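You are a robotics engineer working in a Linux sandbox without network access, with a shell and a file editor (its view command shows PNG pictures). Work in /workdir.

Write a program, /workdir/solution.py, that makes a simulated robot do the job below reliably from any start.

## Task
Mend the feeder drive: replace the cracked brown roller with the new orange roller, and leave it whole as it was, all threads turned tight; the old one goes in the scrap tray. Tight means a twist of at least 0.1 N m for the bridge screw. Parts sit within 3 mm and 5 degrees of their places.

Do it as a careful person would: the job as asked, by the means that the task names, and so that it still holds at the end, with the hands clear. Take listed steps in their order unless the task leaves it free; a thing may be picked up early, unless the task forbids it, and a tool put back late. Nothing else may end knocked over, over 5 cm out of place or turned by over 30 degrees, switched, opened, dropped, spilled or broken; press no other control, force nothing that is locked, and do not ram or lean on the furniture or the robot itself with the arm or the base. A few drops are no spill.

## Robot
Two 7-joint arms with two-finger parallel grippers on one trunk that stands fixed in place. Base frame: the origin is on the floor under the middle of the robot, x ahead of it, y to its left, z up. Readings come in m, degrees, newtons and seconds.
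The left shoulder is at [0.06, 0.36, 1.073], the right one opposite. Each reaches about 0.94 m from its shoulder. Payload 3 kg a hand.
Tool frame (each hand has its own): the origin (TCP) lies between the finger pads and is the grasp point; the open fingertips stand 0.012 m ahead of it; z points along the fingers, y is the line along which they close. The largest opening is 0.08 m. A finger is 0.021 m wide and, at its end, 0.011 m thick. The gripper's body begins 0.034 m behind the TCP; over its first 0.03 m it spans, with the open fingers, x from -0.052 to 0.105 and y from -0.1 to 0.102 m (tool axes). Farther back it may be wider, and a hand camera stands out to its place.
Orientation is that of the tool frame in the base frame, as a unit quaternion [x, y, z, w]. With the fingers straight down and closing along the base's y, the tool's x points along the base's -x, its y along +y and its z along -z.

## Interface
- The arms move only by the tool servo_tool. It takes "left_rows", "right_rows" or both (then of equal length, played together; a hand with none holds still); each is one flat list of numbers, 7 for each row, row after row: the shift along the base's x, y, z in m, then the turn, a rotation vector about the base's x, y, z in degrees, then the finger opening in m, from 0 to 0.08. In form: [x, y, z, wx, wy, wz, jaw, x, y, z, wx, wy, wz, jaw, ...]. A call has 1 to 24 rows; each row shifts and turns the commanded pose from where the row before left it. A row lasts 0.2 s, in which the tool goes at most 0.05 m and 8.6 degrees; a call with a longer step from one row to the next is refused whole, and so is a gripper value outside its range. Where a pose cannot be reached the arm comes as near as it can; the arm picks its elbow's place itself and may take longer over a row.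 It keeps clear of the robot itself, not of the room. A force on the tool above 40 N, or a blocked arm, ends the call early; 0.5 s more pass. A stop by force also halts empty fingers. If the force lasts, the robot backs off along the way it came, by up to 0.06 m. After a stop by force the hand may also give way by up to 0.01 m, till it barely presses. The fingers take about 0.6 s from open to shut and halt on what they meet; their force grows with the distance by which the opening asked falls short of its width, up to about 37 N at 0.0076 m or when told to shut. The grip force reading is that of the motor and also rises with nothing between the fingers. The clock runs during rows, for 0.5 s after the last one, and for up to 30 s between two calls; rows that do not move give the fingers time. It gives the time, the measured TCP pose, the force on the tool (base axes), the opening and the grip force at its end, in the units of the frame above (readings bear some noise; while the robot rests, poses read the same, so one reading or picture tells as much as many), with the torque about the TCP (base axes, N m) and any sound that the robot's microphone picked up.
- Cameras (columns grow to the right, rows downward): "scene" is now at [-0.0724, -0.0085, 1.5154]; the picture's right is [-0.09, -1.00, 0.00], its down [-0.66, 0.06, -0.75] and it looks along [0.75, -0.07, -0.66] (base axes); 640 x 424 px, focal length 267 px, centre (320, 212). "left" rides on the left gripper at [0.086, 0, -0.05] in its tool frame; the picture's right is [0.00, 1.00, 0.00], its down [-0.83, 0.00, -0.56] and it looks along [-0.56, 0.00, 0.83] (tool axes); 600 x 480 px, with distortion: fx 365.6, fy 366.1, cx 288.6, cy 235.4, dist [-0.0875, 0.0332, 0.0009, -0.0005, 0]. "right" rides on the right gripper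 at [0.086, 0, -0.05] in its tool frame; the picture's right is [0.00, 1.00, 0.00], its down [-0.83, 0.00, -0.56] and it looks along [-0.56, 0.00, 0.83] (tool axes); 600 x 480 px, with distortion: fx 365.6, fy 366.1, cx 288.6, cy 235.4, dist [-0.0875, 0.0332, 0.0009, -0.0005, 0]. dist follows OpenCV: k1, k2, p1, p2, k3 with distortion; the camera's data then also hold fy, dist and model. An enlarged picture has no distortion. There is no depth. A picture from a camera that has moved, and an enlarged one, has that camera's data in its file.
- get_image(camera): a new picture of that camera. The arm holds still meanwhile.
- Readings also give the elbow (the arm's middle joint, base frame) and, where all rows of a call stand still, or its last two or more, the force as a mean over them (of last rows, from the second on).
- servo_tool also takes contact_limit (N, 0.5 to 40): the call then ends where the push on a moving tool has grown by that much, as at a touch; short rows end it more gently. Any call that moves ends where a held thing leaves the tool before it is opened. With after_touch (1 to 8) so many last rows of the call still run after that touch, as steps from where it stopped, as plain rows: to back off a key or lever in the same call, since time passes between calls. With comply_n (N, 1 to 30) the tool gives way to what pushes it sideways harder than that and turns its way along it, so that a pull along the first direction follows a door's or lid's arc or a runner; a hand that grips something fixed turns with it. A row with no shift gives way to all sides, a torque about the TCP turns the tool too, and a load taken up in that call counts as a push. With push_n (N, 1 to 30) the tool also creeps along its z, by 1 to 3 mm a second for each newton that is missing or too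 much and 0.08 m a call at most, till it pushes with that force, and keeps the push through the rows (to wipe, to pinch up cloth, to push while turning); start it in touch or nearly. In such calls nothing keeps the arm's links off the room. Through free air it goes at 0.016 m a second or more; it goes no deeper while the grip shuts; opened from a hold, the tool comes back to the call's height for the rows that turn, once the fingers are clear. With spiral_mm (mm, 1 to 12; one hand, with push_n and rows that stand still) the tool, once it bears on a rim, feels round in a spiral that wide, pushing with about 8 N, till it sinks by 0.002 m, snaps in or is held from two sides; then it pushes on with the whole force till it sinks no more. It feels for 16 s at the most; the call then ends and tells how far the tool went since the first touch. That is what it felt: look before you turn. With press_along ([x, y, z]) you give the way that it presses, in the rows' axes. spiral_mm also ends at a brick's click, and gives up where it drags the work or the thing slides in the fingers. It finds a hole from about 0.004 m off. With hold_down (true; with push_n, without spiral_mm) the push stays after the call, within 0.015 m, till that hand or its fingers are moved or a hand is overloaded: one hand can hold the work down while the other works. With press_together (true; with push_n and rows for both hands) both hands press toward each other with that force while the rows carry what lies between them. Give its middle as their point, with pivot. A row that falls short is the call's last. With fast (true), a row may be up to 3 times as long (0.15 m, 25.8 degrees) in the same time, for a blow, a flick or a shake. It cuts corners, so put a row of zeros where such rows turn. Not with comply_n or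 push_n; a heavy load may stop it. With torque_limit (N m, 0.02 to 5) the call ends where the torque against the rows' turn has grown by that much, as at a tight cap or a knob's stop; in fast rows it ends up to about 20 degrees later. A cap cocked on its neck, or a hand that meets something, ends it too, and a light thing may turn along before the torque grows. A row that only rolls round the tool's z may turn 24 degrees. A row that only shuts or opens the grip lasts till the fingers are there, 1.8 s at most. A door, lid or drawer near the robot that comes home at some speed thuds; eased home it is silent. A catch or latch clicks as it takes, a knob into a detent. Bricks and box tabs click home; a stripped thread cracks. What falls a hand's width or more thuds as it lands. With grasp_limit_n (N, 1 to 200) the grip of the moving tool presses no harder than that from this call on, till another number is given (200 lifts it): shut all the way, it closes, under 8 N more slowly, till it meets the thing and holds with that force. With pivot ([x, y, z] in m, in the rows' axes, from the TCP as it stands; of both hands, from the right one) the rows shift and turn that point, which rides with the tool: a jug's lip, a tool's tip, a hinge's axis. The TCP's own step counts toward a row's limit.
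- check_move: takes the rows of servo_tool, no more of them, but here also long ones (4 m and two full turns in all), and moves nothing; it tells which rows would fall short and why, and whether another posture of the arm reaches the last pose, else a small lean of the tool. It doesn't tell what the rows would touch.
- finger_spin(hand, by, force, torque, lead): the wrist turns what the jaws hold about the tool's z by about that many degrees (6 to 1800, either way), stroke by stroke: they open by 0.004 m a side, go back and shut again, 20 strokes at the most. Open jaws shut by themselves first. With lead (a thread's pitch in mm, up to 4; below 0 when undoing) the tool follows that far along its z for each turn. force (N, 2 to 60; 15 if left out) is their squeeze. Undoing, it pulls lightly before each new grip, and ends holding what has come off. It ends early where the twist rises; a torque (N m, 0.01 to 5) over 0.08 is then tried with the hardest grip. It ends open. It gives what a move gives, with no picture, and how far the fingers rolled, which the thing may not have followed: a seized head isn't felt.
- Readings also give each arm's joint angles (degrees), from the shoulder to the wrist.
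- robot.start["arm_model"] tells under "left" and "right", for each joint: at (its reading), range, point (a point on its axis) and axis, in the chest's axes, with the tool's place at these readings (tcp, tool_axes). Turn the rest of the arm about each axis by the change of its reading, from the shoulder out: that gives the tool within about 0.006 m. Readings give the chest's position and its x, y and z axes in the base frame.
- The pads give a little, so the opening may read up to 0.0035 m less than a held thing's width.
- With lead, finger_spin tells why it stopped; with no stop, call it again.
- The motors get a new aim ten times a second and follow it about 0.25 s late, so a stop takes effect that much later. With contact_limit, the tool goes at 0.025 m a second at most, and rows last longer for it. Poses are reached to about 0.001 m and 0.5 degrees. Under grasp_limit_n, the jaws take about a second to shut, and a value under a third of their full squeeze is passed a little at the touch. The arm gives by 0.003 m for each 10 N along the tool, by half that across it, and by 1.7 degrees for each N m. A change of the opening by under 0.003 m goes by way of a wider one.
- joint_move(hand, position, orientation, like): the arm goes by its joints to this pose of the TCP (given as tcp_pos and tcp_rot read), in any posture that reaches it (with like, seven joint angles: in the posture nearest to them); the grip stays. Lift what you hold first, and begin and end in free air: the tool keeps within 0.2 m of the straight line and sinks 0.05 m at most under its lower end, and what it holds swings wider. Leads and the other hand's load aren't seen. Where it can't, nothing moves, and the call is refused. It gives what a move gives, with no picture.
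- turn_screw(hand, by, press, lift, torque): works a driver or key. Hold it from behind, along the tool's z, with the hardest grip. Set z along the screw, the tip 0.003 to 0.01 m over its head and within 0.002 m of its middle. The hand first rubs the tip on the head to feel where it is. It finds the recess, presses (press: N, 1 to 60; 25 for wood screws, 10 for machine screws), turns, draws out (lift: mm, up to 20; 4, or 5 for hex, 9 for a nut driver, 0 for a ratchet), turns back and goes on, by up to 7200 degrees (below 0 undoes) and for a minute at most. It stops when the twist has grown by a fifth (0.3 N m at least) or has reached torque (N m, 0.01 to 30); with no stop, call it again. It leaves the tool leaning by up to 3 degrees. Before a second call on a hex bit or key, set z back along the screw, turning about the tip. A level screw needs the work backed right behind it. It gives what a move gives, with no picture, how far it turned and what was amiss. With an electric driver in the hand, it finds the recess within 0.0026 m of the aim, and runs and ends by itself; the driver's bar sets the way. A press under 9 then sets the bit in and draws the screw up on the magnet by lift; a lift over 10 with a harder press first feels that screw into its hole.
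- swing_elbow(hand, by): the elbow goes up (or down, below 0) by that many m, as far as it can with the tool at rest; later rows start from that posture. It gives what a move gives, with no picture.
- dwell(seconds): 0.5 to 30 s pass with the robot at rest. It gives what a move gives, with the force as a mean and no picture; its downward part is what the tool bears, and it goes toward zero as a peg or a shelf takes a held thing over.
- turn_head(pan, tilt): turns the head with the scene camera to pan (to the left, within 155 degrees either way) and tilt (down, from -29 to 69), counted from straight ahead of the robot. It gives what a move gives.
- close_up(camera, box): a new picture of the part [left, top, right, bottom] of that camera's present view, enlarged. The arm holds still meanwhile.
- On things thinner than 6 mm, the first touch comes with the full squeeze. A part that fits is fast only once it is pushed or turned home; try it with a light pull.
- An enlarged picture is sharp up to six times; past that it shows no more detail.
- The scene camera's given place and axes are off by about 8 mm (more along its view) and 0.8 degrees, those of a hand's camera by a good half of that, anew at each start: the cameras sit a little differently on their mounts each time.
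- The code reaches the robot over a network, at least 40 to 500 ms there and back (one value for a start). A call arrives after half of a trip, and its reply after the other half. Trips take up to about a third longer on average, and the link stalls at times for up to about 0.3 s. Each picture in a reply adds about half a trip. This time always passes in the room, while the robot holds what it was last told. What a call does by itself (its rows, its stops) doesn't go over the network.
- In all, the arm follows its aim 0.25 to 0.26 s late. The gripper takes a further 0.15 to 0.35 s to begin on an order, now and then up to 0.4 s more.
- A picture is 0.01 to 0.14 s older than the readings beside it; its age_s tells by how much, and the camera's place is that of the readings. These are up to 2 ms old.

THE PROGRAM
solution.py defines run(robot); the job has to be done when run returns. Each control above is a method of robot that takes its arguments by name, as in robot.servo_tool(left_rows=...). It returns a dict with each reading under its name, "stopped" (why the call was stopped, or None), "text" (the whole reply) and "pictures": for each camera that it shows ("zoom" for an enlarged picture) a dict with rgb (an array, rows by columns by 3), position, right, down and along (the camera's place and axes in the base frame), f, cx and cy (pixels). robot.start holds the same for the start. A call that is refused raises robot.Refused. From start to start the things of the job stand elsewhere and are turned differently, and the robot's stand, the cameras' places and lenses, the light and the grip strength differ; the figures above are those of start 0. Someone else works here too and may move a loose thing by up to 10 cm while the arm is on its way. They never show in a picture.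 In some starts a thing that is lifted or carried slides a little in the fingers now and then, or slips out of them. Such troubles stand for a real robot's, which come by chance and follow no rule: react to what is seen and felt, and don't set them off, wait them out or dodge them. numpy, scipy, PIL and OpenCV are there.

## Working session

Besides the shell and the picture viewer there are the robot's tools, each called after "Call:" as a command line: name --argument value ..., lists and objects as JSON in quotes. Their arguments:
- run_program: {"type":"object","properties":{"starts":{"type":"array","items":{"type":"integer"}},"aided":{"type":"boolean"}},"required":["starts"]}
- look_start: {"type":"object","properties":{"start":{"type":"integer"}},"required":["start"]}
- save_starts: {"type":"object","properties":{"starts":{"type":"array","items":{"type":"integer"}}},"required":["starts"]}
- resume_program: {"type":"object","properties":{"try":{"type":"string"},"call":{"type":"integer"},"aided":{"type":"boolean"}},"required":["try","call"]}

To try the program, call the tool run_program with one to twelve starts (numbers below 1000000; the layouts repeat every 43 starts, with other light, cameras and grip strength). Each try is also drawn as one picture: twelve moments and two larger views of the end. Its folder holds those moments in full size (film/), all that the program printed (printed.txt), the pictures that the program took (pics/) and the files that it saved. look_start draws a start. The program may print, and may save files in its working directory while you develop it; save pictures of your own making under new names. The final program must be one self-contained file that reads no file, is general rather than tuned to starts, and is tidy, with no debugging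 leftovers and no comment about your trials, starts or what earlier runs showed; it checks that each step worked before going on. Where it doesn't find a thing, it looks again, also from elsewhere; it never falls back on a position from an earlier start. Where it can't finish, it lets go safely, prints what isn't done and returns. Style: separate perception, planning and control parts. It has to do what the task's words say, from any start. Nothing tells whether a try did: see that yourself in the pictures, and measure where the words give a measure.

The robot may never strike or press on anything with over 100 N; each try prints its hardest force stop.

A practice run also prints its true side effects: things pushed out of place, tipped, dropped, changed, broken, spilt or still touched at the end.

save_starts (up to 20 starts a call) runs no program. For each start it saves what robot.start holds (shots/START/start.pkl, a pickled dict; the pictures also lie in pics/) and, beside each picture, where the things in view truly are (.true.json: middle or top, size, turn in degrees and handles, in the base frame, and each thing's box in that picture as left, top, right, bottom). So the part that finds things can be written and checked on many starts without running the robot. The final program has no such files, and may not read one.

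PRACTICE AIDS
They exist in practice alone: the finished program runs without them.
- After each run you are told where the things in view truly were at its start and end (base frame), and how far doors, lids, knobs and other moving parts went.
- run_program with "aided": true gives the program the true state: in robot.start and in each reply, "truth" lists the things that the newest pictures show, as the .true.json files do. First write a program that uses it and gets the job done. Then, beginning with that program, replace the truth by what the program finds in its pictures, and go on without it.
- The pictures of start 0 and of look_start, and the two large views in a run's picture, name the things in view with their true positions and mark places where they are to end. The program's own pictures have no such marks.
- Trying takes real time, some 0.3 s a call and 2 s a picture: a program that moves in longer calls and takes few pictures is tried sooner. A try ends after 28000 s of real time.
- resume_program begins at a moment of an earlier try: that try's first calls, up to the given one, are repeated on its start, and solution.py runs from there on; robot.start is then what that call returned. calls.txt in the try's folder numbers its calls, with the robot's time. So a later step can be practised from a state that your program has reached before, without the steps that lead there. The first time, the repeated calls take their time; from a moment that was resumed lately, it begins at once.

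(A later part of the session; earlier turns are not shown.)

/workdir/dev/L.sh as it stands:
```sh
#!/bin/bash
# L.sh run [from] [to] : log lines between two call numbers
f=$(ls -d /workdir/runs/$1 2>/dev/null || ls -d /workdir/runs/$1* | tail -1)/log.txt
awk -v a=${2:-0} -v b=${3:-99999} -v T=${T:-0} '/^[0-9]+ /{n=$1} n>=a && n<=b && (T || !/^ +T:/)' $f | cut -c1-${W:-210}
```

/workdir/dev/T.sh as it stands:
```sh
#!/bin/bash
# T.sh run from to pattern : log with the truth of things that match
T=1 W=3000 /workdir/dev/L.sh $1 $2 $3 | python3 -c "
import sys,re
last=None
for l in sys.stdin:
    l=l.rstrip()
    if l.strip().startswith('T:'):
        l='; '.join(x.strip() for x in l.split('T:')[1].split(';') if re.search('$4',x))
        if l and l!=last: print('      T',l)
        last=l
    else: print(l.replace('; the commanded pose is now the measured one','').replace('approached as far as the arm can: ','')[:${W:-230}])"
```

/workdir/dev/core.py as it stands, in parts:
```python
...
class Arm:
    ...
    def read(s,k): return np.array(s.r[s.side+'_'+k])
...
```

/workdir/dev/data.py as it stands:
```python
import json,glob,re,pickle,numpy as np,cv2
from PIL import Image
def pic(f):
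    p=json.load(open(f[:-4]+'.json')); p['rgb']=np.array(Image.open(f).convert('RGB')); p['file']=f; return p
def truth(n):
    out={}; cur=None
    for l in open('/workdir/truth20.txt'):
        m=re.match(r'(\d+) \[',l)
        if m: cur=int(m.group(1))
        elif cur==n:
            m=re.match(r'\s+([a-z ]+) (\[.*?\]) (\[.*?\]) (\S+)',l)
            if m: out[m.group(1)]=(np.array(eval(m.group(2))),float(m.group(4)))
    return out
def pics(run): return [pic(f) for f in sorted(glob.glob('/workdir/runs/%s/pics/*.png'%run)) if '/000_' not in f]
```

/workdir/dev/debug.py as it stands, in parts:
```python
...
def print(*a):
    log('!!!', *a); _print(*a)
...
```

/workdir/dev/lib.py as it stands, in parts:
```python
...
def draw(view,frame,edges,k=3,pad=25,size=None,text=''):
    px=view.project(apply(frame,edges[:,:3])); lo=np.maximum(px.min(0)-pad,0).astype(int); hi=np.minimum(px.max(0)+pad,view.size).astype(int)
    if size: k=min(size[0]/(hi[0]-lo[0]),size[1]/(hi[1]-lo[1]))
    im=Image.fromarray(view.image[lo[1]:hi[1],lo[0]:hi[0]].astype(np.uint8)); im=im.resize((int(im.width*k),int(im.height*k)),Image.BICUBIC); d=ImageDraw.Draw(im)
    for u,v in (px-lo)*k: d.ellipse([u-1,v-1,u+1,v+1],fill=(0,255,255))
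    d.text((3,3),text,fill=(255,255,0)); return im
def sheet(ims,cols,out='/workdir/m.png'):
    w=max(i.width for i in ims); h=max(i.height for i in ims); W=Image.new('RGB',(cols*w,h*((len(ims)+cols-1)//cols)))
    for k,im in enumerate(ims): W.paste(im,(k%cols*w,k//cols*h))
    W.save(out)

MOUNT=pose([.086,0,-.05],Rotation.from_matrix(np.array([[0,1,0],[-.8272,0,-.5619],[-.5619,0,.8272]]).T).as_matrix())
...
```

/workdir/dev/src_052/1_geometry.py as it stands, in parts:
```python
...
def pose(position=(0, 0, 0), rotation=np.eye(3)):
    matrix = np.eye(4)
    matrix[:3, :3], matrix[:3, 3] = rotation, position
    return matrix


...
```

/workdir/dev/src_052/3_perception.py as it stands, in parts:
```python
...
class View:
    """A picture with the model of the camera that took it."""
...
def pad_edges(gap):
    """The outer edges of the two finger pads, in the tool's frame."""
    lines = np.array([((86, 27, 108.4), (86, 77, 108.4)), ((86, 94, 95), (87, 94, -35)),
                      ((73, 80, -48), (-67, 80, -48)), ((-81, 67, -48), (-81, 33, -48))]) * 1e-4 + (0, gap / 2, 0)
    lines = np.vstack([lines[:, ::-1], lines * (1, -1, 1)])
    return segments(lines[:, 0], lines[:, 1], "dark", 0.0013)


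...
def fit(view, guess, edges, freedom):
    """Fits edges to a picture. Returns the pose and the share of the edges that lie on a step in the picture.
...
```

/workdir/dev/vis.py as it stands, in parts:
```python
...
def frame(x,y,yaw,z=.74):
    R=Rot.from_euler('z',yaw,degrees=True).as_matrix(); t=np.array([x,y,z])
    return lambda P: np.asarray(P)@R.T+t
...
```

```bash
cd /workdir; cat src/3_perception.py
```

```text
# ======================================================================================================================
# Perception
# ======================================================================================================================

class View:
    """A picture with the model of the camera that took it."""

    def __init__(self, picture, frame=None):
        axes = Rotation.from_matrix(np.column_stack([picture[key] for key in ("right", "down", "along")]))
        self.frame = pose(picture["position"], axes.as_matrix()) if frame is None else frame
        self.image = picture["rgb"].astype(np.float32)
        self.size = np.array(self.image.shape[1::-1])
        self.focal = np.array([picture["f"], picture.get("fy", picture["f"])])
        self.centre = np.array([picture["cx"], picture["cy"]])
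        self.distortion = np.array(picture.get("dist", np.zeros(5)), float)
        self.clear = np.ones(self.image.shape[:2], np.uint8)

    def mask_fingers(self, tool, gap):
        for side in (1, -1):
            pad = grid((-0.0105, 0.0105), (0, 0.011), (0.012, -0.008))
            shank = np.vstack([grid((-0.0105, 0.0105), (0.004, 0.015), -0.004), grid((-0.012, 0.012), (0.006, 0.032), -0.045)])
            for body in (pad, shank):
                pixels = self.project(apply(tool, (body + (0, gap / 2, 0)) * (1, side, 1)))
                cv2.fillConvexPoly(self.clear, cv2.convexHull(pixels.astype(np.int32)), 0)

    def project(self, points):
        local = apply(inv(self.frame), points)
        x, y = np.moveaxis(local[..., :2] / np.maximum(local[..., 2:], 0.01), -1, 0)
        k1, k2, p1, p2, k3 = self.distortion
        r2 = np.minimum(x * x + y * y, 4)
        gain = 1 + r2 * (k1 + r2 * (k2 + r2 * k3))
        bent = [x * gain + 2 * p1 * x * y + p2 * (r2 + 2 * x * x), y * gain + 2 * p2 * x * y + p1 * (r2 + 2 * y * y)]
        return np.stack(bent, -1) * self.focal + self.centre

    def ray(self, pixel):
        bent = (np.asarray(pixel, float) - self.centre) / self.focal
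        straight = cv2.undistortPoints(bent.reshape(1, 1, 2), np.eye(3), self.distortion).ravel()
        return self.frame[:3, :3] @ np.r_[straight, 1]

    def sees(self, points, border=8):
        pixels = self.project(points)
        inside = np.all((pixels > border) & (pixels < self.size - border), axis=-1)
        column, row = np.clip(pixels, 0, self.size - 1).astype(int).T
        return inside & (self.clear[row, column] > 0)

    def sample(self, pixels, image=None):
        pixels = np.clip(pixels - 0.5, -9, 9999).astype(np.float32)
        return cv2.remap(self.image if image is None else image, pixels[..., 0], pixels[..., 1], cv2.INTER_CUBIC)

    @cached_property
    def features(self):
        """Maps of brightness, of edge strength and of each colour, free of the camera's colour cast."""
        smooth = cv2.GaussianBlur(self.image, (0, 0), 0.8)
        greys = smooth[np.ptp(smooth, axis=2) < 0.3 * smooth.max(axis=2)]
        tint = np.median(greys[greys.sum(axis=1) >= np.median(greys.sum(axis=1))], axis=0)
        red, green, blue = np.moveaxis(smooth / tint, 2, 0)
        total = red + green + blue + 0.1
        redness, yellowness, light = (red - green) / total, (green - blue) / total, np.log(total / 3.1)
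        strength, hue = np.hypot(redness, yellowness), np.degrees(np.arctan2(yellowness, redness))
        maps = {"light": light, "redness": redness,
                "edge": np.minimum(np.hypot(*np.gradient(light)), 0.06) / 0.06,
                "black": np.clip(-light, 0, 1) * np.clip(cv2.blur(redness - yellowness, (5, 5)) / 0.06, 0.15, 1) * (cv2.dilate(redness, np.ones((5, 5))) < 0.13),
                "red": (strength > 0.17) & (hue > -25) & (hue < 12),
                "orange": (strength > 0.26) & (hue > 13) & (hue < 47),
                "yellow": (strength > 0.13) & (hue > 48) & (hue < 95),
                "brown": (strength > 0.08) & (strength < 0.28) & (hue > -10) & (hue < 40) & (light < -0.3)}
        return {name: values.astype(np.float32) * self.clear for name, values in maps.items()}


# ---- Coarse search. A clue says that a feature is higher at some points of a thing than at others, and by how much.

def line(start, end, count=9):
    return np.linspace(start, end, count)


def clues_for(thing):
    if thing is DRIVE:
        beside = line((-0.08, -0.031, PLATE_TOP), (0.085, -0.03, PLATE_TOP))
        rim = np.vstack([line((-0.1, -0.051, PLATE_TOP), (0.1, -0.051, PLATE_TOP), 3), beside,
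                         line((0.1, -0.04, PLATE_TOP), (0.1, 0.04, PLATE_TOP), 5)])
        surround = np.vstack([line((-0.1, -0.075, 0), (0.1, -0.075, 0)), line((0.13, -0.04, 0), (0.13, 0.04, 0), 5)])
        white = line((-0.074, -0.044, PLATE_TOP), (-0.006, -0.044, PLATE_TOP))
        red = line((0.041, -0.043, PLATE_TOP), (0.079, -0.043, PLATE_TOP))
        return [("light", white, beside, 0.6), ("light", surround, rim, 0.6), ("redness", red, beside[5:], 0.17),
                ("redness", red, line((0.041, -0.064, PLATE_TOP), (0.079, -0.064, PLATE_TOP)), 0.17)]
    if thing is TRAY:
        return [("red", grid(np.linspace(-0.058, 0.058, 7), np.linspace(-0.043, 0.043, 5), 0.02),
                 np.vstack([grid((-0.08, 0.08), np.linspace(-0.04, 0.04, 5), 0.02),
                            grid(np.linspace(-0.05, 0.05, 5), (-0.065, 0.065), 0.02)]), 0.9)]
    if thing is DRIVER:
        return [("yellow", circle(0.009, (0, 0, 0.195), 8), circle(0.035, (0, 0, 0.195), 8), 0.9),
                ("light", circle(0.035, (0, 0, 0.15), 8), circle(0.005, (0, 0, 0.15), 8), 0.8)]
    middle = (0, 0, 0.75 * thing.height)
    if thing is BRIDGE:
        return [("black", circle(0.003, middle, 6), circle(0.02, middle, 12), 0.5)]
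    if thing is FALLEN:
        handle, shaft = line((0, -0.02, 0.024), (0, 0.02, 0.024)), line((0, 0.075, 0.01), (0, 0.12, 0.01))
        return [("yellow", circle(0.006, (0, 0.044, 0.024), 8), circle(0.027, (0, 0.044, 0.024), 12), 0.8),
                ("black", handle, np.vstack([handle + (x, 0, 0) for x in (-0.028, 0.028)]), 0.35),
                ("edge", shaft, np.vstack([shaft + (x, 0, 0) for x in (-0.016, 0.016)]), 0.6)]
    if thing in SCREWS:
        return [("edge", circle(0.0025, middle, 8), circle(0.014, middle, 16), 0.8)]
    return [(thing.colour, circle(0.6 * thing.radius, middle, 12), circle(1.9 * thing.radius, middle, 12), 0.9)]


def search(view, clues, area, yaws=(0,), step=0.003, doubted=()):
    """The level pose within an area that meets the clues best, and how well: about 1 where the thing is.

    Places that are doubted count for less.
    """
    margin = int(max(norm(points[:, :2], axis=1).max() for clue in clues for points in clue[1:3]) / step) + 1
    xs, ys = (np.arange(low - margin * step, high + margin * step, step) for low, high in area)
    distance = norm(view.frame[:3, 3] - (xs.mean(), ys.mean(), BENCH))
    cell, layers = np.ones([int(step * view.focal[0] / distance / 2) * 2 + 1] * 2, np.uint8), {}

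    def mean_at(feature, points, yaw):
        key = feature, points[0, 2]
        if key not in layers:
            pixels = view.project(grid(xs, ys, BENCH + key[1])).reshape(len(xs), len(ys), 2)
            image = cv2.dilate(view.features[feature], cell) if feature == "edge" else view.features[feature]
            layers[key] = cv2.GaussianBlur(view.sample(pixels, cv2.blur(image, cell.shape)), (0, 0), 0.6)
        cells = np.rint(points @ turn("z", yaw).T / step).astype(int) + margin
        rows, columns = len(xs) - 2 * margin, len(ys) - 2 * margin
        return sum(layers[key][i:i + rows, j:j + columns] for i, j, _ in cells) / len(cells)

    best, found = -1, None
    for yaw in yaws:
        met = [np.clip((mean_at(feature, high, yaw) - mean_at(feature, low, yaw)) / full, 0, 1.5)
               for feature, high, low, full in clues]
        score = cv2.GaussianBlur(np.prod(met, axis=0) ** (1 / len(met)), (0, 0), 0.6)
        for x, y in doubted:
            score[np.hypot(xs[margin:-margin, None] - x, ys[margin:-margin] - y) < 0.02] *= 0.6
        if score.max() > best:
            i, j = np.unravel_index(score.argmax(), score.shape)
            best, found = score.max(), flat((xs[i + margin], ys[j + margin], BENCH), yaw)
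    return found, best


def around(frame, span):
    return [(value - span, value + span) for value in frame[:2, 3]]


def spot(view, thing, area=AREA, doubted=()):
    """Where a thing stands, to a few millimetres of what the camera tells, or None."""
    yaws = {DRIVE: range(-180, 180, 4), FALLEN: range(-180, 180, 4), TRAY: range(-180, 0, 10)}.get(thing, (0,))
    found, score = search(view, clues_for(thing), area, yaws, 0.002 if isinstance(thing, Part) else 0.003, doubted)
    return found if score > (0.35 if isinstance(thing, Part) else 0.5) else None


# ---- Fine fit. An edge is a row: a point, the direction there, and the colour by which the inner side stands out.

TINTS = {"light": np.full(3, 1 / 3), "dark": np.full(3, -1 / 3), "any": np.zeros(3),
         "red": np.array([1, -0.5, -0.5]), "brown": np.array([1, -0.5, -0.5]),
         "orange": np.array([1, -0.2, -0.8]), "yellow": np.array([0.5, 0.5, -1])}


def segments(starts, ends, tint, spacing):
    """Evenly spaced edges along straight lines."""
    steps = ends - starts
    counts = np.maximum(1, np.rint(norm(steps, axis=1) / spacing)).astype(int)
    shares = np.concatenate([(np.arange(count) + 0.5) / count for count in counts])[:, None]
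    starts, steps = np.repeat(starts, counts, axis=0), np.repeat(steps, counts, axis=0)
    return np.c_[starts + shares * steps, steps / norm(steps, axis=1, keepdims=True), np.tile(TINTS[tint], (len(steps), 1))]


def loop(corners, tint, spacing=0.004):
    """The edges of a polygon that runs counter-clockwise."""
    return segments(corners, np.roll(corners, -1, axis=0), tint, spacing)


def spacing_in(view, frame):
    return 4 * norm(frame[:3, 3] - view.frame[:3, 3]) / view.focal[0]


def outline(view, frame, points, tint):
    """The silhouette of a convex body."""
    return loop(points[ConvexHull(view.project(apply(frame, points))).vertices[::-1]], tint, spacing_in(view, frame))


def averted(view, frame, edges, margin=0):
    """For the edges of a top face: whether the wall below is turned away from the camera."""
    camera = apply(inv(frame), view.frame[:3, 3])
    return np.sum((camera - edges[:, :3]) * np.cross(edges[:, 3:6], (0, 0, 1)), axis=1) < margin


def drive_edges(view, frame, closed):
    plate = loop(rectangle((-0.11, 0.11), (-0.055, 0.055), 0.0145), "dark", 0.011)
    edges = [loop(rectangle((-0.08, 0), (-0.0494, -0.0382), PLATE_TOP), "light"),
             loop(rectangle((0.035, 0.085), (-0.0498, -0.0358), PLATE_TOP), "red"), plate[averted(view, frame, plate)]]
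    if closed:
        bridge = loop(rectangle((-0.082, 0.082), (-0.012, 0.012), BRIDGE_TOP), "light", 0.006)
        edges.append(bridge[averted(view, frame, bridge, 0.04)])
    else:
        edges += [loop(circle(0.0025, (u, 0, 0.047), 10), "dark") for u in POSTS]
    return np.vstack(edges)


def part_edges(view, frame, pieces):
    """The outlines of a part's pieces and the marks on their faces, as far as they show."""
    camera_z = apply(inv(frame), view.frame[:3, 3])[2]
    edges, nearer = [], []
    for piece in pieces[::-1] if camera_z > 0 else pieces:
        marks = [loop(mark, tint, spacing_in(view, frame)) for mark, tint in piece.marks
                 if camera_z > mark[0, 2] > 0 or camera_z < mark[0, 2] == 0]
        shown = np.vstack([outline(view, frame, piece.corners, piece.colour), *marks])
        for hull in nearer:
            shown = shown[np.any(view.project(apply(frame, shown[:, :3])) @ hull[:, :2].T + hull[:, 2] > 2, axis=1)]
        edges.append(shown)
        nearer.append(ConvexHull(view.project(apply(frame, piece.corners))).equations)
    return np.vstack(edges)


def pad_edges(gap):
    """The outer edges of the two finger pads, in the tool's frame."""
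    lines = np.array([((86, 27, 108.4), (86, 77, 108.4)), ((86, 94, 95), (87, 94, -35)),
                      ((73, 80, -48), (-67, 80, -48)), ((-81, 67, -48), (-81, 33, -48))]) * 1e-4 + (0, gap / 2, 0)
    lines = np.vstack([lines[:, ::-1], lines * (1, -1, 1)])
    return segments(lines[:, 0], lines[:, 1], "dark", 0.0013)


def in_picture(view, frame, edges):
    """The edges' pixels and their outward normals."""
    pixels = view.project(apply(frame, edges[:, :3]))
    along = view.project(apply(frame, edges[:, :3] + 1e-4 * edges[:, 3:6])) - pixels
    return pixels, along[:, ::-1] * (-1, 1) / norm(along, axis=1, keepdims=True)


def contrast(steps, edges):
    return np.where(edges[:, 6:].any(axis=1), np.sum(steps * edges[:, 6:], axis=-1), np.abs(steps).mean(axis=-1))


def best_shift(view, frame, edges, freedom):
    """The shift, along the first two free axes and in units of their freedom, that meets the most edges, and their mean step."""
    pixels, normals = in_picture(view, frame, edges)
    axes = np.flatnonzero(freedom[:3] > 0.001)[:2]
    flows = np.array([in_picture(view, frame @ pose(np.eye(3)[axis] * freedom[axis]), edges)[0] - pixels for axis in axes])
    ranges = [np.linspace(-1, 1, 2 * int(min(30, norm(flow, axis=1).mean() / 1.5)) + 3) for flow in flows]
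    shifts = np.stack(np.meshgrid(*ranges), -1).reshape(-1, len(axes))
    inner, outer = (view.sample(pixels + np.tensordot(shifts, flows, 1) + normals * side) for side in (-1.5, 1.5))
    steps = np.clip(contrast(inner - outer, edges), -20, 20).mean(axis=1)
    return shifts[steps.argmax()] @ np.eye(6)[axes], steps.max()


def trace(view, frame, edges, reach):
    """For each edge the strongest step within reach across it: its pixel, the normal, and whether there is one."""
    pixels, normals = in_picture(view, frame, edges)
    offsets = np.arange(-reach - 2, reach + 2.01, 0.5)
    across = pixels + normals * offsets[:, None, None]
    profile = sum(view.sample(across + normals[:, ::-1] * (side, -side)) for side in (-1, 0, 1)) / 3
    steps = contrast(-2 * gaussian_filter1d(profile, 1.2, axis=0, order=1), edges)
    peak = steps[4:-4].argmax(axis=0) + 4
    before, top, after = (steps[peak + side, np.arange(len(edges))] for side in (-1, 0, 1))
    offset = offsets[peak] + 0.5 * np.clip(0.5 * (before - after) / np.minimum(before - 2 * top + after, -1e-6), -1, 1)
    return pixels + normals * offset[:, None], normals, (top > 3) & (peak > 4) & (peak < len(offsets) - 5)


def fit(view, guess, edges, freedom):
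    """Fits edges to a picture. Returns the pose and the share of the edges that lie on a step in the picture.

    freedom is how far the guess may be off, along and about its own three axes.
    """
    edges = edges[view.sees(apply(guess, edges[:, :3]))]
    if len(edges) < 20:
        return guess, 0
    freedom = np.array(freedom)
    change = best_shift(view, guess, edges, freedom)[0]
    for reach in (8, 5, 3, 2, 2):
        pixels, normals, found = trace(view, guess @ twist(change * freedom), edges, reach)
        scale = max(0.25, reach / 6 - 0.2)

        def distances(values):
            offsets = view.project(apply(guess @ twist(values * freedom), edges[:, :3])) - pixels
            return np.sum(offsets * normals, axis=1)[found]

        apart, step = distances(change), np.zeros(6)
        slopes = np.column_stack([distances(change + unit / 100) - apart for unit in np.eye(6)]) * 100
        for _ in range(12):
            weighted = slopes.T / (scale ** 2 + (apart + slopes @ step) ** 2)
            step = -np.linalg.solve(weighted @ slopes + np.eye(6), weighted @ apart + change)
        change = change + step
    return guess @ twist(change * freedom), np.sum(np.abs(distances(change)) < 0.8) / len(edges)


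def best_fit(view, guesses, edges, freedom, least):
    """The best fit from several guesses, or None if too small a share of its edges is met."""
    best = None
    for guess in guesses:
        found, share = fit(view, guess, edges, freedom)
        if share > least:
            best, least = found, share
        if share > 0.75:
            break
    return best


def fit_drive(view, guess, closed, tilt=0.1):
    guesses = [guess @ flat((0, 0, 0), yaw) for yaw in (0, 1.5, -1.5, 3, -3)]
    return best_fit(view, guesses, drive_edges(view, guess, closed), (0.012, 0.012, 0.01, tilt, tilt, 2.5), 0.45)


def anchored_edges(view, pieces, anchor, local):
    """A part's edges in the frame of an anchor, in which it has a local pose."""
    edges = part_edges(view, anchor @ local, pieces)
    return np.c_[apply(local, edges[:, :3]), edges[:, 3:6] @ local[:3, :3].T, edges[:, 6:]]


def fit_part(view, pieces, anchor, local, freedom):
    """Fits a part that is free to shift along and to turn about the axes of an anchor."""
    for _ in range(2):
        anchor, share = fit(view, anchor, anchored_edges(view, pieces, anchor, local), freedom)
    return anchor @ local, share


def fit_resting(view, part, guess):
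    """Fits a part that rests about as guessed. One that lies flat stays so, and at its height."""
    anchor, rise, tilt = pose(apply(guess, part.waist)), 0.003, 8
    local = inv(anchor) @ guess
    if is_flat(guess):
        local, rise, tilt = pose(rotation=align(guess[:3, 2], (0, 0, np.sign(guess[2, 2])))) @ local, 1e-5, 1e-3
    return fit_part(view, part.pieces, anchor, local, (0.006, 0.006, rise, tilt, tilt, 3 if part.oblong else tilt))


def supports(part, point):
    """The heights at which a part may rest with its middle at a point of the drive's frame."""
    inside = min(0.11 - abs(point[0]), 0.055 - abs(point[1]))
    rules = [(0, inside < 0.012 or part.oblong), (PLATE_TOP, inside > -0.012), (0.037, inside > 0.02), (BRIDGE_TOP, inside > 0.02)]
    if part.seat is not None:
        rules.append((part.seat[2, 3], norm(point[:2] - part.seat[:2, 3]) < 0.01))
    return [height for height, holds in rules if holds]


def colour_spot(part, place):
    """The point at which a part shows its colour. The bridge does so on whichever face of its knob is up."""
    corners = apply(place, part.pieces[-1].corners)
    return np.r_[corners.mean(axis=0)[:2], corners[:, 2].max() if part is BRIDGE else corners[:, 2].mean()]


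def colour_met(view, part, place):
    """From 0 to 1, how far the picture has a part's colour where it should."""
    pixels = view.project(circle(0.004 if part is BRIDGE else 0.6 * part.radius, colour_spot(part, place), 12))
    return np.clip(view.sample(pixels[None], view.features[part.colour]).mean(), 0, 1)


def locate(view, part, point, drive):
    """The pose of a part that shows at a point, whatever it rests on and in whichever way, or None."""
    camera, freedom = view.frame[:3, 3], np.array([0.8, 0.8, 0, 0, 0, 0]) * part.radius
    best, best_score = None, 0.57
    for level, (pitch, roll) in product((0, PLATE_TOP, 0.019, 0.037, 0.047, BRIDGE_TOP), part.rests):
        guesses = []
        for yaw in range(0, 360, 4 if part.oblong else 20 if roll % 180 else 360):
            local = pose(rotation=turn("xyz", (roll, pitch, yaw)))
            local = pose(-colour_spot(part, local)) @ local
            height = BENCH + level - part.lowest(local)
            anchor = pose(camera + (point - camera) * (height - camera[2]) / (point[2] - camera[2]))
            if level in supports(part, (inv(drive) @ anchor)[:3, 3]):
                edges = anchored_edges(view, part.pieces, anchor, local)
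                shift, step = best_shift(view, anchor, edges[::len(edges) // 60 + 1], freedom)
                guess = anchor @ twist(shift * freedom) @ local
                guesses.append((step * (0.4 + colour_met(view, part, guess)), guess))
        for _, guess in sorted(guesses, key=lambda guess: guess[0])[-2:]:
            found, share = fit_resting(view, part, guess)
            score = share + (0.2 if part is FALLEN else 0.08) * is_flat(found) + 0.4 * colour_met(view, part, found) - 20 * abs(part.lowest(found) - BENCH - level)
            if score > best_score:
                best, best_score = found, score
    return best


def agree(part, first, second):
    """Whether two poses of a part are alike, as far as its looks tell."""
    axes = np.abs(np.sum(first[:3, :3] * second[:3, :3], axis=0))
    apart = norm(apply(first, part.waist) - apply(second, part.waist))
    return apart < 0.005 and axes[2] > 0.96 and (axes[0] > 0.996 or not part.oblong)


def confirm(view, part, place):
    """A part's pose if it is plainly where it's thought to be, else None."""
    found, share = fit_resting(view, part, place)
    return found if share > 0.42 and agree(part, found, place) else None


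def fit_held(view, part, tool, held):
    """A held part's pose in the tool's frame: as before, unless it has plainly slid or tipped. None if it doesn't show."""
    pieces, tilt = (part.pieces[1:], 1e-3) if part is BRIDGE else (part.pieces, 5)
    found, share = fit_part(view, pieces, tool, held, (1e-5, 3e-4, 0.008, 1e-3, tilt, 1e-3))
    found = inv(tool) @ found
    if share < 0.25:
        return None
    return found if abs(found[2, 3] - held[2, 3]) > 0.003 or lean_of(found) > 8 else held


def find_cap(view, near):
    """Where the standing screwdriver is, by the middle of its yellow cap, or None."""
    guess = spot(view, DRIVER, around(near, 0.04))
    if guess is None:
        return None
    cap, camera = apply(guess, (0, 0, CAP_MIDDLE)), view.frame[:3, 3]
    _, labels, stats, middles = cv2.connectedComponentsWithStats(np.uint8(view.features["yellow"]))
    column, row = np.int32(np.clip(view.project(cap), 0, view.size - 1))
    label = labels[row, column]
    across = np.sqrt(stats[label, cv2.CC_STAT_AREA]) * apply(inv(view.frame), cap)[2] / view.focal[0]
    ray = view.ray(middles[label] + 0.5)
    return flat(camera + ray * (cap[2] - camera[2]) / ray[2] - (0, 0, CAP_MIDDLE)) if 0.018 < across < 0.04 else None


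def tip_pixel(view, guess):
    """The pixel of the held screwdriver's dark tip, which shows over bare bench at the top of its shaft, or None."""
    millimetre = 0.001 * view.focal[0] / apply(inv(view.frame), guess)[2]
    light = view.features["light"]
    blurred, apart = cv2.blur(light, (int(3 * millimetre),) * 2), int(6 * millimetre)
    beside = np.min([np.roll(blurred, shift, axis) for shift, axis in ((apart, 1), (-apart, 1), (apart, 0))], axis=0)
    darker = (beside - blurred)[apart:-apart, apart:-apart]
    row, column = np.unravel_index(darker.argmax(), darker.shape)
    tip = light[row:row + 2 * apart, column:column + 2 * apart] < blurred[row + apart, column + apart] + darker.max() / 2
    top = np.argmax(tip.sum(axis=1) > 2.5 * millimetre)
    columns = np.nonzero(tip[top + int(1.5 * millimetre):top + int(4 * millimetre)])[1]
    if darker.max() < 0.3 or not columns.size:
        return None
    return np.array([column + columns.mean() + 0.5, row + top - 0.2 * millimetre])


def fit_pads(view, tool, gap):
    """The tool's pose as the camera sees it, or None."""
    guesses = [pose(view.frame[:3, 2] * depth) @ tool for depth in (0, 0.004, -0.004, 0.008, -0.008, 0.012, -0.012)]
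    return best_fit(view, guesses, pad_edges(gap), (0.012, 0.012, 0.005, 1e-3, 1e-3, 0.6), 0.7)


def find_drive(view, guess, closed, tilt=0.1):
    found = fit_drive(view, guess, closed, tilt)
    if found is None:
        guess = spot(view, DRIVE, around(guess, 0.13))
        found = None if guess is None else fit_drive(view, guess, closed, tilt)
    return found


def holds_roller(view, tray):
    """Whether a roller's bright bush shows in the tray."""
    top = (0, 0, 0.004 + OLD_ROLLER.height)
    return search(view, [("light", circle(0.0065, top, 8), circle(0.014, top, 12), 0.6)], around(tray, 0.035))[1] > 0.45


# ---- The rest of the bench

CELL, NO_BENCH, LOW, TALL = 0.005, 0.001, 0.025, 0.27
CELLS = np.stack(np.meshgrid(*(np.arange(low, high, CELL) for low, high in AREA), [BENCH], indexing="ij"), -1)[:, :, 0]


def silhouettes(view, places):
    mask = np.zeros_like(view.clear)
    for thing, frame in places.items():
        body = apply(frame, np.vstack([thing.top, thing.top * (1, 1, 0)]))
        cv2.fillConvexPoly(mask, cv2.convexHull(view.project(body).astype(np.int32)), 1)
    return mask


def clutter(view, places):
    """For each cell the height of whatever stands there, apart from the things at these places."""
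    known = cv2.dilate(silhouettes(view, places), np.ones((13, 13), np.uint8))
    smooth = cv2.morphologyEx(np.uint8(view.features["edge"] < 0.5), cv2.MORPH_OPEN, np.ones((3, 3), np.uint8))
    labels = cv2.connectedComponents(smooth, connectivity=4)[1]
    beside = cv2.dilate(known, np.ones((15, 15), np.uint8)) > known
    bench = labels == np.bincount(labels[beside & (labels > 0)]).argmax()
    bench &= np.abs(view.features["light"] - np.median(view.features["light"][bench])) < 0.35
    bench = cv2.morphologyEx(bench | known, cv2.MORPH_CLOSE, np.ones((5, 5), np.uint8))
    bare = view.sample(view.project(CELLS), bench.astype(np.float32)) > 0.5
    standing = np.uint8(np.maximum.accumulate(bare, axis=0) & ~bare)
    standing = cv2.morphologyEx(standing, cv2.MORPH_OPEN, np.ones((3, 3), np.uint8))
    tall = cv2.morphologyEx(standing, cv2.MORPH_OPEN, cv2.getStructuringElement(cv2.MORPH_ELLIPSE, (17, 17)))
    return np.select([tall > 0, standing > 0, ~bare], [TALL, LOW, NO_BENCH], 0)
```

```bash
cd /workdir; W=200 dev/T.sh 054_start55 0 32 basef; 
```

```text
      mount left [ 87.1   3.7 -47.5] [-34.39  -0.06  90.21]
      mount right [ 86.6   1.5 -52.3] [-34.26  -0.08  90.1 ]
===== 0 look over the bench
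1 l survey.overviews.travel t5 [ 449.7  448.6 1080.4] y-0/0.2 F [-0.1, -0.8, 0.5] Mz 0.01 g 0.0802
2 r survey.overviews.travel t10 [ 448.1 -451.  1078.9] y0/0.0 F [-0.1, -0.5, -0.3] Mz 0.04 g 0.0798
3 turn_head None look_over_bench.survey.overviews
      T basef [765, -5, 767] -116.0/0
4 get_image scene look_over_bench.survey.overviews
5 close_up scene look_over_bench.survey.overviews
      search light [762. -32. 740.] y-116 q1.18
      search red [795. 226. 740.] y-90 q1.04
      search yellow [ 777. -326.  740.] y0 q1.24
      search orange [ 670. -196.  740.] y0 q0.85
6 r look_over_bench.calibrate.travel t22 [717.3  -8.5 964.7] y-26/0.2 F [-0.2, -0.1, -1.6] Mz 0.0 g 0.06
7 r look_over_bench.calibrate.travel t24 [717.5 -10.6 986.9] y-26/0.1 F [-0.1, 1.3, -0.8] Mz 0.04 g 0.06
8 get_image right look_over_bench.calibrate
      search light [761.  -3. 740.] y-116 q1.13
9 r look_over_bench.calibrate.travel t27 [723.   16.3 886.4] y-41/0.3 F [-0.7, -0.6, -0.1] Mz 0.02 g 0.06
10 get_image right look_over_bench.calibrate
      fit fit_drive [760.6 -12.2 746.3] y-114.7/3.1 q0.35 d [8.4 3.6 6.3]
      fit fit_drive [760.6  -1.1 754.6] y-115.8/0.2 q0.87 d [-1.6 -1.1 14.6]
      mount right [ 86.6   1.5 -52.3] [-34.11   0.05  90.1 ]
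11 r look_over_bench.calibrate.travel t31 [722.6  16.4 898.9] y-11/0.4 F [0.5, 0.9, -1.3] Mz -0.02 g 0.06
12 get_image right look_over_bench.calibrate
      fit fit_drive [758.9  -3.8 754.4] y-115.6/0.2 q0.92 d [3.7 0.  0.1]
      mount right [ 86.6   1.5 -52.3] [-34.13  -0.05  90.1 ]
13 l survey.overviews.travel t36 [ 451.8  448.3 1078. ] y-0/0.2 F [-0.6, 0.4, -0.9] Mz 0.0 g 0.0802
14 r survey.overviews.travel t41 [ 451.7 -450.6 1027.1] y-0/0.2 F [0.5, 0.0, -1.2] Mz -0.03 g 0.06
15 r survey.overviews.travel t43 [ 449.8 -451.  1082.1] y0/0.1 F [-0.3, 0.2, -0.3] Mz 0.01 g 0.06
16 close_up scene look_over_bench.survey.overviews
      search red [792. 256. 740.] y-90 q1.04
      search yellow [ 777. -299.  740.] y0 q1.23
      search orange [ 668. -168.  740.] y0 q0.85
===== 16 bring the drive within reach
17 r slide_drive.sight_drive.travel t51 [757.5  -4.7 943. ] y-26/0.3 F [0.2, 0.5, 0.1] Mz 0.03 g 0.03
18 r slide_drive.sight_drive.travel t53 [759.4  -0.7 879.3] y-26/0.2 F [0.0, -0.1, -0.5] Mz -0.03 g 0.03
19 get_image right pull_drive_near.slide_drive.sight_drive
      search orange [ 548. -288.  740.] y0 q0.00
      fit fit_drive [759.3  -1.7 753.3] y-115.8/0.2 q0.92 d [-2.4 -0.7 -1.2]
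20 r pull_drive_near.slide_drive.move t55 [760.4  -0.5 847.5] y-26/0.3 F [-0.4, -0.1, -0.4] Mz 0.02 g 0.03
21 r pull_drive_near.slide_drive.feel t57 [761.3  -5.8 820.2] y-26/0.3 F [0.5, 0.6, 0.7] Mz 0.0 g 0.03
22 r pull_drive_near.slide_drive.grip t59 [761.3  -5.8 820.2] y-26/0.3 F [-0.5, -0.5, -0.4] Mz 0.03 g 0.0001
!!! Trying to bring the drive within reach: the fingers missed the knob
23 l recover.withdraw.grip t60 [ 451.9  448.3 1077.9] y-0/0.2 F [0.6, -0.2, -0.5] Mz 0.01 g 0.0802
24 r recover.withdraw.grip t62 [761.3  -5.8 820.2] y-26/0.3 F [-0.1, 0.1, -0.1] Mz -0.02 g 0.0189
25 r recover.withdraw t64 [760.6  -4.4 870. ] y-26/0.3 F [0.7, 0.0, 0.0] Mz -0.05 g 0.0189
26 r slide_drive.sight_drive.travel t66 [758.6   1.4 870.9] y-26/0.3 F [0.4, -0.6, -0.1] Mz -0.01 g 0.0304
27 get_image right pull_drive_near.slide_drive.sight_drive
      search orange [762. -48. 740.] y0 q0.01
      fit fit_drive [758.8  -1.7 754. ] y-115.8/0.1 q0.90 d [ 0.3 -0.4  0.8]
28 r pull_drive_near.slide_drive.move t69 [758.9  -3.3 849.1] y-26/0.2 F [0.2, -0.7, -0.3] Mz -0.01 g 0.0304
29 r pull_drive_near.slide_drive.feel t71 [759.1  -3.  824. ] y-26/0.2 F [0.2, 0.1, -1.0] Mz 0.01 g 0.0304
30 r pull_drive_near.slide_drive.grip t73 [758.8  -3.2 824. ] y-26/0.5 F [0.3, -0.3, 0.5] Mz 0.02 g 0.0
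!!! Trying to bring the drive within reach: the fingers missed the knob
31 l recover.withdraw.grip t74 [ 451.9  448.3 1077.9] y-0/0.2 F [-0.2, 0.6, 0.0] Mz 0.0 g 0.0802
32 r recover.withdraw.grip t76 [758.8  -3.2 823.9] y-26/0.5 F [0.1, -0.7, 0.5] Mz -0.02 g 0.0194
```

```bash
cd /workdir; cat dev/lib.py | head -90; ls runs/054_start55 runs/054_start55/pics | head -30; grep -h "mount" runs/054_start*/log.txt | awk '{print}' | grep right | uniq | cut -c1-70 | awk 'NR%3==0' | head -20
```

```text
import sys,glob; sys.path.insert(0,'/workdir/dev')
import data, pickle
from PIL import Image,ImageDraw
for f in sorted(glob.glob('/workdir/src/[1-6]_*.py')): exec(compile(open(f).read(),f,'exec'))
np.set_printoptions(precision=4,suppress=True,linewidth=170)
def draw(view,frame,edges,k=3,pad=25,size=None,text=''):
    px=view.project(apply(frame,edges[:,:3])); lo=np.maximum(px.min(0)-pad,0).astype(int); hi=np.minimum(px.max(0)+pad,view.size).astype(int)
    if size: k=min(size[0]/(hi[0]-lo[0]),size[1]/(hi[1]-lo[1]))
    im=Image.fromarray(view.image[lo[1]:hi[1],lo[0]:hi[0]].astype(np.uint8)); im=im.resize((int(im.width*k),int(im.height*k)),Image.BICUBIC); d=ImageDraw.Draw(im)
    for u,v in (px-lo)*k: d.ellipse([u-1,v-1,u+1,v+1],fill=(0,255,255))
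    d.text((3,3),text,fill=(255,255,0)); return im
def sheet(ims,cols,out='/workdir/m.png'):
    w=max(i.width for i in ims); h=max(i.height for i in ims); W=Image.new('RGB',(cols*w,h*((len(ims)+cols-1)//cols)))
    for k,im in enumerate(ims): W.paste(im,(k%cols*w,k//cols*h))
    W.save(out)

MOUNT=pose([.086,0,-.05],Rotation.from_matrix(np.array([[0,1,0],[-.8272,0,-.5619],[-.5619,0,.8272]]).T).as_matrix())
def handview(p,gap=.08):
    v=View(p)
    if '_right' in p['file'] or '_left' in p['file']: v.mask_fingers(v.frame@inv(MOUNT),gap)
    return v
def runviews(run):
    """[(meta, View)] for the hand pictures of a run"""
    import json
    meta=pickle.load(open(f'/workdir/runs/{run}/meta.pkl','rb'))
    files=[f for f in sorted(glob.glob(f'/workdir/runs/{run}/pics/*.png')) if '/000_' not in f and ('_right' in f or '_left' in f or ('_zoom' in f and data.pic(f)['position'][2]<1.35))]
    out=[]
    for (n,m),f in zip(sorted(meta.items()),files):
        aim=pose((m['aim'][:3,3]),m['measured'][:3,:3]); v=View(data.pic(f),aim@m['mount']); v.file=f
        if '_zoom' not in f: v.mask_fingers(aim,m['gap'])
        m['n']=n; m['aim']=aim; out.append((m,v))
    return out
THINGS={t.name:t for t in list(globals().values()) if isinstance(t,Thing)}; THINGS['screw']=SCREWS[0]; THINGS['screw2']=SCREWS[1]
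def layout_of(run,which=-1):
    meta=pickle.load(open(f'/workdir/runs/{run}/meta.pkl','rb')); ms=[meta[k] for k in sorted(meta)]
    zs=[f for f in sorted(glob.glob(f'/workdir/runs/{run}/pics/*zoom.png'))]
    L=Layout(); L.places.update({THINGS[k]:v for k,v in ms[which]['places'].items()})
    import os
    if os.path.exists(f'/workdir/runs/{run}/clutter.npy'): L.clutter=np.load(f'/workdir/runs/{run}/clutter.npy')
    else:
        v=View(data.pic(zs[1])); P={THINGS[k]:v_ for k,v_ in ms[3]['places'].items()}; P[DRIVE]=ms[2]['places']['feeder drive']
        v.frame[:3,3]-=(spot(v,DRIVE)-P[DRIVE])[:3,3]*(1,1,0); L.clutter=clutter(v,P)
    return L
def topmap(L,text='',k=2):
    H=L.clutter; im=np.full(H.shape+(3,),200,np.uint8); im[H==NO_BENCH]=60; im[H==LOW]=(120,120,220); im[H==TALL]=(40,40,160)
    im[(overreach('right',CELLS)>0)&(H==0)]=150; im[(abs(overreach('left',CELLS)-.05)<.003)]=(0,160,0)
    for t,f in L.places.items(): im[cells_of(apply(f,t.top))]=(220,60,30)
    im=Image.fromarray(im[::-1,::-1]).resize((H.shape[1]*k,H.shape[0]*k),0); ImageDraw.Draw(im).text((3,3),text,fill=(255,255,0)); return im
runs/054_start55:
calls.txt
film
film.png
log.txt
meta.pkl
pics
printed.txt
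solution.py

runs/054_start55/pics:
000_left.json
000_left.png
000_right.json
000_right.png
000_scene.json
000_scene.png
006_scene.json
006_scene.png
007_zoom.json
007_zoom.png
011_right.json
011_right.png
013_right.json
013_right.png
016_right.json
016_right.png
022_zoom.json
022_zoom.png
026_right.json
      mount right [ 87.6  -0.2 -49. ] [-34.28  -0.3   90.12]
330 r put_in.run_in t691 [ 692.7 -125.9  806.7] y99/0.3 F [-0.9, -3.0,
      mount right [ 84.5  -3.1 -54.3] [-34.04   0.07  89.19]
312 r put_in.run_in t603 [ 654.1 -148.2  805.1] y147/0.5 F [1.2, -0.4,
      mount right [ 88.6   0.8 -50.9] [-33.87   0.01  90.24]
345 r tighten_screws.tighten t794 [658.4 -40.7 971.3] y65/1.6 F [0.4, 
      mount right [ 88.4   6.4 -50.4] [-33.89  -0.15  89.8 ]
354 r put_in.run_in t759 [ 682.9 -107.6  803.3] y127/0.2 F [-0.2, -0.7
      mount right [ 92.5  -2.2 -55.9] [-34.3   -0.39  89.73]
334 r put_in.run_in t713 [649.5  38.3 804.5] y163/0.2 F [-0.4, -0.3, 1
      mount right [ 90.7   4.9 -55.7] [-34.23  -0.02  90.51]
      mount right [ 82.1  -4.1 -46.3] [-34.25  -0.04  90.35]
421 r put_in.run_in t756 [ 699.1 -100.6  803.7] y172/0.4 F [-0.2, -0.1
490 r put_in.run_in t874 [712.1  37.  805.8] y150/0.7 F [-0.1, 0.3, 0.
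      mount right [ 86.6   1.5 -52.3] [-34.26  -0.08  90.1 ]
      mount right [ 84.7  -0.6 -49.9] [-34.19  -0.09  89.46]
      mount right [ 90.9   7.2 -46.1] [-34.23  -0.01  90.58]
309 r put_in.run_in t581 [ 683.4 -174.   804. ] y95/0.2 F [-0.4, 0.9, 
371 r put_in.run_in t693 [753.1 -53.2 803.7] y167/0.3 F [0.6, 0.5, 0.2
      mount right [ 85.1   0.3 -52.9] [-34.19   0.08  89.99]
```

```bash
cd /workdir; cat dev/debug.py; cat src/1_geometry.py | sed -n 1,103p
```

```text
# ---- development only
import pickle, sys, traceback
np.set_printoptions(precision=4, suppress=True, linewidth=170)
_LOG = open('log.txt', 'w')
_print = print
def log(*a):
    _LOG.write(' '.join(str(x) for x in a) + '\n'); _LOG.flush()
def print(*a):
    log('!!!', *a); _print(*a)
def _who():
    return '.'.join([f.name for f in traceback.extract_stack()[:-2] if (f.name in vars(Job) and f.name not in ('run','attempt')) or f.name in ('travel','feel','grip','roll','move')][-3:])
_state = {'n': 0, 'truth': {}, 'job': None}
def _truth(r):
    for t in r.get('truth') or []:
        if 'centre' in t: _state['truth'].setdefault(t['name'], []); 
    return '; '.join('%s %s %s/%s' % (t['name'].split()[-1][:6] + t['name'][0], np.round(np.array(t['centre']) * 1e3).astype(int).tolist(), t.get('yaw'), t.get('tilt')) for t in r.get('truth') or [] if 'centre' in t and not any(k in t['name'] for k in ('leaflet', 'sprocket', 'radio')))
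class _Spy:
    def __init__(s, robot): s._r = robot; s.start = robot.start; s.Refused = robot.Refused
    def __getattr__(s, name):
        def call(**k):
            r = getattr(s._r, name)(**k); _state['n'] += 1
            side = 'left' if 'left_rows' in k or k.get('camera') == 'left' else 'right'
            extra = [l for l in r['text'].split('\n') if not l.startswith(('left_', 'right_', 'chest', 'head', 't:', 'left joints', 'right joints', 'truth', 'stops so far', 'picture'))]
            if name == 'servo_tool':
                M = pose(r[side + '_tcp_pos'], Rotation.from_quat(r[side + '_tcp_rot']).as_matrix())
                log(_state['n'], side[0], _who(), 't%.0f' % r['t'], np.round(M[:3, 3] * 1e3, 1), 'y%.0f/%.1f' % (hand_yaw(side, M), lean_of(M)), 'F', r[side + '_wrist_force'], 'Mz', r[side + '_moment'][2], 'g', r[side + '_finger_gap'], ' | '.join(extra).replace("; the commanded pose now lies on the row's line, as far along as the tool got", '').replace('the force on the tool changed by as much as was asked', 'touch'))
                if 'push_n' in k or 'torque_limit' in k: log('      T:', _truth(r))
            else:
                log(_state['n'], name, k.get('camera'), _who()); log('      T:', _truth(r))
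                j = _state['job']
                if j and k.get('camera') in ('left', 'right'):
                    h = getattr(j, side); _state.setdefault('meta', {})[_state['n']] = dict(aim=h.aim.copy(), mount=h.mount.copy(), gap=h.gap, measured=h.measured, who=_who(), held=h.held, load=h.load and h.load.name, places={t.name + ('2' if t is SCREWS[1] else ''): f for t, f in j.places.items()}, stack=[p.name for p in j.stack], truth=r.get('truth'))
                    pickle.dump(_state['meta'], open('meta.pkl', 'wb'))
            return r
        return call
_fit, _search = fit, search
def fit(view, guess, edges, freedom):
    T, q = _fit(view, guess, edges, freedom)
    if not _quiet and sys._getframe(1).f_code.co_name not in ('fit_pads', '<listcomp>') and sys._getframe(2).f_code.co_name != 'fit_pads': log('      fit', sys._getframe(2 if sys._getframe(1).f_code.co_name == 'best_fit' else 1).f_code.co_name, np.round(T[:3, 3] * 1e3, 1), 'y%.1f/%.1f q%.2f' % (yaw_of(T), tilt_of(T), q), 'd', np.round((inv(guess) @ T)[:3, 3] * 1e3, 1))
    return T, q
_register = Hand.register
def register(self, picture):
    _register(self, picture); log('      mount', self.side, np.round(self.mount[:3, 3] * 1e3, 1), np.round(Rotation.from_matrix(self.mount[:3, :3]).as_euler('xyz', degrees=True), 2))
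Hand.register = register
_locate = locate
def locate(view, part, *a):
    global _quiet
    _quiet = True; T = _locate(view, part, *a); _quiet = False
    log('      locate', part.name, None if T is None else (np.round(apply(T, (0, 0, part.height / 2)) * 1e3, 1), 'y%.0f/%.0f q%.2f' % (yaw_of(T), tilt_of(T), _fit(view, T, part_edges(view, T, part.pieces), (.002, .002, 1e-5, 1e-5, 1e-5, 1e-5))[1]))); return T
_quiet = False
def search(view, clues, *a, **k):
    T, q = _search(view, clues, *a, **k); log('      search', clues[0][0], np.round(T[:3, 3] * 1e3), 'y%.0f q%.2f' % (yaw_of(T), q)); return T, q
_THINGS = {t.name: t for t in globals().values() if isinstance(t, Thing)}
class _P(pickle.Pickler):
    def persistent_id(s, o): return o.name if isinstance(o, Thing) else '#robot' if isinstance(o, _Spy) else None
class _U(pickle.Unpickler):
    def persistent_load(s, k): return _state['robot'] if k == '#robot' else _THINGS[k]
    def find_class(s, m, n): return globals()[n] if n in ('Job', 'Hand', 'Layout', 'View') else super().find_class(m, n)
_attempt = Job.attempt
def attempt(self, name, step):
    log('=====', _state['n'], name); return _attempt(self, name, step)
Job.attempt = attempt
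def run(robot):
    _state['robot'] = robot = _Spy(robot); _state['job'] = job = Job(robot); job.run()
_free = Layout.free_spot
def free_spot(self, *a, **k):
    np.save('clutter.npy', self.clutter); return _free(self, *a, **k)
Layout.free_spot = free_spot
"""Mend the feeder drive: swap its cracked roller for the new one.

The fingers undo and run in the two bridge screws, and the screwdriver tightens them. What comes off the drive
waits on the bench beside it. Lengths are in metres and angles in degrees; a pose is a 4 x 4 matrix.
"""
from dataclasses import dataclass
from functools import cached_property
from itertools import product

import cv2
import numpy as np
from numpy.linalg import inv, norm
from scipy.ndimage import distance_transform_edt, gaussian_filter1d
from scipy.spatial import ConvexHull
from scipy.spatial.transform import Rotation


# ======================================================================================================================
# Geometry
# ======================================================================================================================

def pose(position=(0, 0, 0), rotation=np.eye(3)):
    matrix = np.eye(4)
    matrix[:3, :3], matrix[:3, 3] = rotation, position
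    return matrix


def turn(axis, angle):
    return Rotation.from_euler(axis, angle, degrees=True).as_matrix()


def flat(position, yaw=0):
    return pose(position, turn("z", yaw))


def twist(step):
    return pose(step[:3], Rotation.from_rotvec(step[3:], degrees=True).as_matrix())


def raised(frame, height):
    return pose((0, 0, height)) @ frame


def apply(frame, points):
    return np.asarray(points, float) @ frame[:3, :3].T + frame[:3, 3]


def heading(vector):
    return np.degrees(np.arctan2(vector[1], vector[0]))


def yaw_of(frame):
    return heading(frame[:, 0])


def tilt_of(frame):
    return np.degrees(np.arccos(np.clip(frame[2, 2], -1, 1)))


def pitch_of(tool):
    """How far a hand is tipped about the fingers' closing line."""
    return np.degrees(np.arctan2(tool[2, 0], -tool[2, 2]))


def lean_of(tool):
    """How far a hand is from pointing straight down."""
    return 180 - tilt_of(tool)


def is_flat(frame):
    return abs(frame[2, 2]) > 0.999


def levelled(frame):
    return flat(frame[:3, 3], yaw_of(frame))


def wrap(angle, middle=0, period=360):
    return (angle - middle + period / 2) % period + middle - period / 2


def align(source, target):
    """The smallest rotation that turns one direction into another."""
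    return Rotation.align_vectors([target], [source])[0].as_matrix()


def grid(xs, ys, zs):
    return np.array([(x, y, z) for x in np.ravel(xs) for y in np.ravel(ys) for z in np.ravel(zs)], float)


def rectangle(xs, ys, z):
    return grid(xs, ys, z)[[0, 2, 3, 1]]


def circle(radius, centre=(0, 0, 0), count=32):
    angles = np.linspace(0, 2 * np.pi, count, endpoint=False)
    return radius * np.c_[np.cos(angles), np.sin(angles), np.zeros(count)] + centre


def cylinder(radius, bottom, top):
    return np.vstack([circle(radius, (0, 0, bottom)), circle(radius, (0, 0, top))])
```

```bash
cd /workdir; cat > dev/t40.py <<'E'
exec(open('/workdir/dev/lib.py').read())
import sys
ims=[]
for run in sys.argv[1:]:
    p=data.pic(f'/workdir/runs/{run}/pics/000_right.png')
    v=View(p); tool=v.frame@inv(MOUNT); 
    v=View(p,MOUNT)
    E=pad_edges(0.08)
    print(run,p['f'],p.get('fy'),p['cx'],p['cy'],p.get('dist'))
    best=None
    for depth in (0,.004,-.004,.008,-.008,.012,-.012,.016,-.016,.02,-.02):
        g=pose(v.frame[:3,2]*depth)
        T,q=fit(v,g,E,(0.012,0.012,0.005,1e-3,1e-3,0.6))
        print('  ',depth,np.round(T[:3,3]*1e3,1),round(q,2))
        if best is None or q>best[0]: best=(q,T)
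    ims.append(draw(v,best[1],E,size=(1200,400),pad=40))
sheet(ims,1)
E
python3 dev/t40.py 054_start55
```

```text
054_start55 365.6 366.1 288.6 235.4 [-0.0875, 0.0332, 0.0009, -0.0005, 0]
   0 [ -9.3 -12.   -0.5] 0.29
   0.004 [-13.1  12.5   1.9] 0.27
   -0.004 [-10. -12.  -4.] 0.48
   0.008 [-13.4  12.6   6.4] 0.18
   -0.008 [-4.5 -7.9 -6.8] 0.55
   0.012 [-10.6  11.   12.3] 0.21
   -0.012 [  6.2  -0.7 -11.7] 0.95
   0.016 [-10.5  11.1  12.2] 0.18
   -0.016 [  9.5   1.9 -13.5] 0.61
   0.02 [-12.7  10.4  15.9] 0.25
   -0.02 [ 12.1   3.4 -15.7] 0.44
```

View /workdir/m.png

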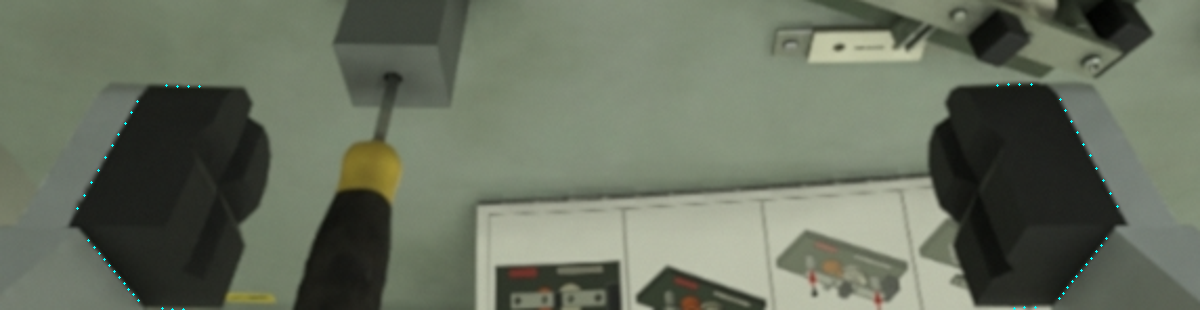

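```bash
cd /workdir; grep -n "=====" runs/054_start44/log.txt | head -20; grep -n "=====" runs/054_start56/log.txt | head -20
```

```text
3:===== 0 look over the bench
41:===== 16 bring the drive within reach
64:===== 28 take out the first screw
127:===== 80 take out the second screw
191:===== 133 take off the bridge
209:===== 145 take off the spacer
226:===== 156 take off the cracked roller
243:===== 167 put the cracked roller in the scrap tray
270:===== 186 put on the new roller
320:===== 219 put on the spacer
346:===== 237 put on the bridge
376:===== 255 put in the first screw
459:===== 317 put in the second screw
1547:===== 764 take the hands away
3:===== 0 look over the bench
39:===== 16 bring the drive within reach
40:===== 16 take out the first screw
100:===== 69 take out the second screw
169:===== 127 take off the bridge
185:===== 139 take off the spacer
200:===== 150 take off the cracked roller
233:===== 175 put the cracked roller in the scrap tray
260:===== 194 put on the new roller
301:===== 222 put on the spacer
359:===== 272 put on the bridge
385:===== 286 put in the first screw
709:===== 429 take the hands away
```

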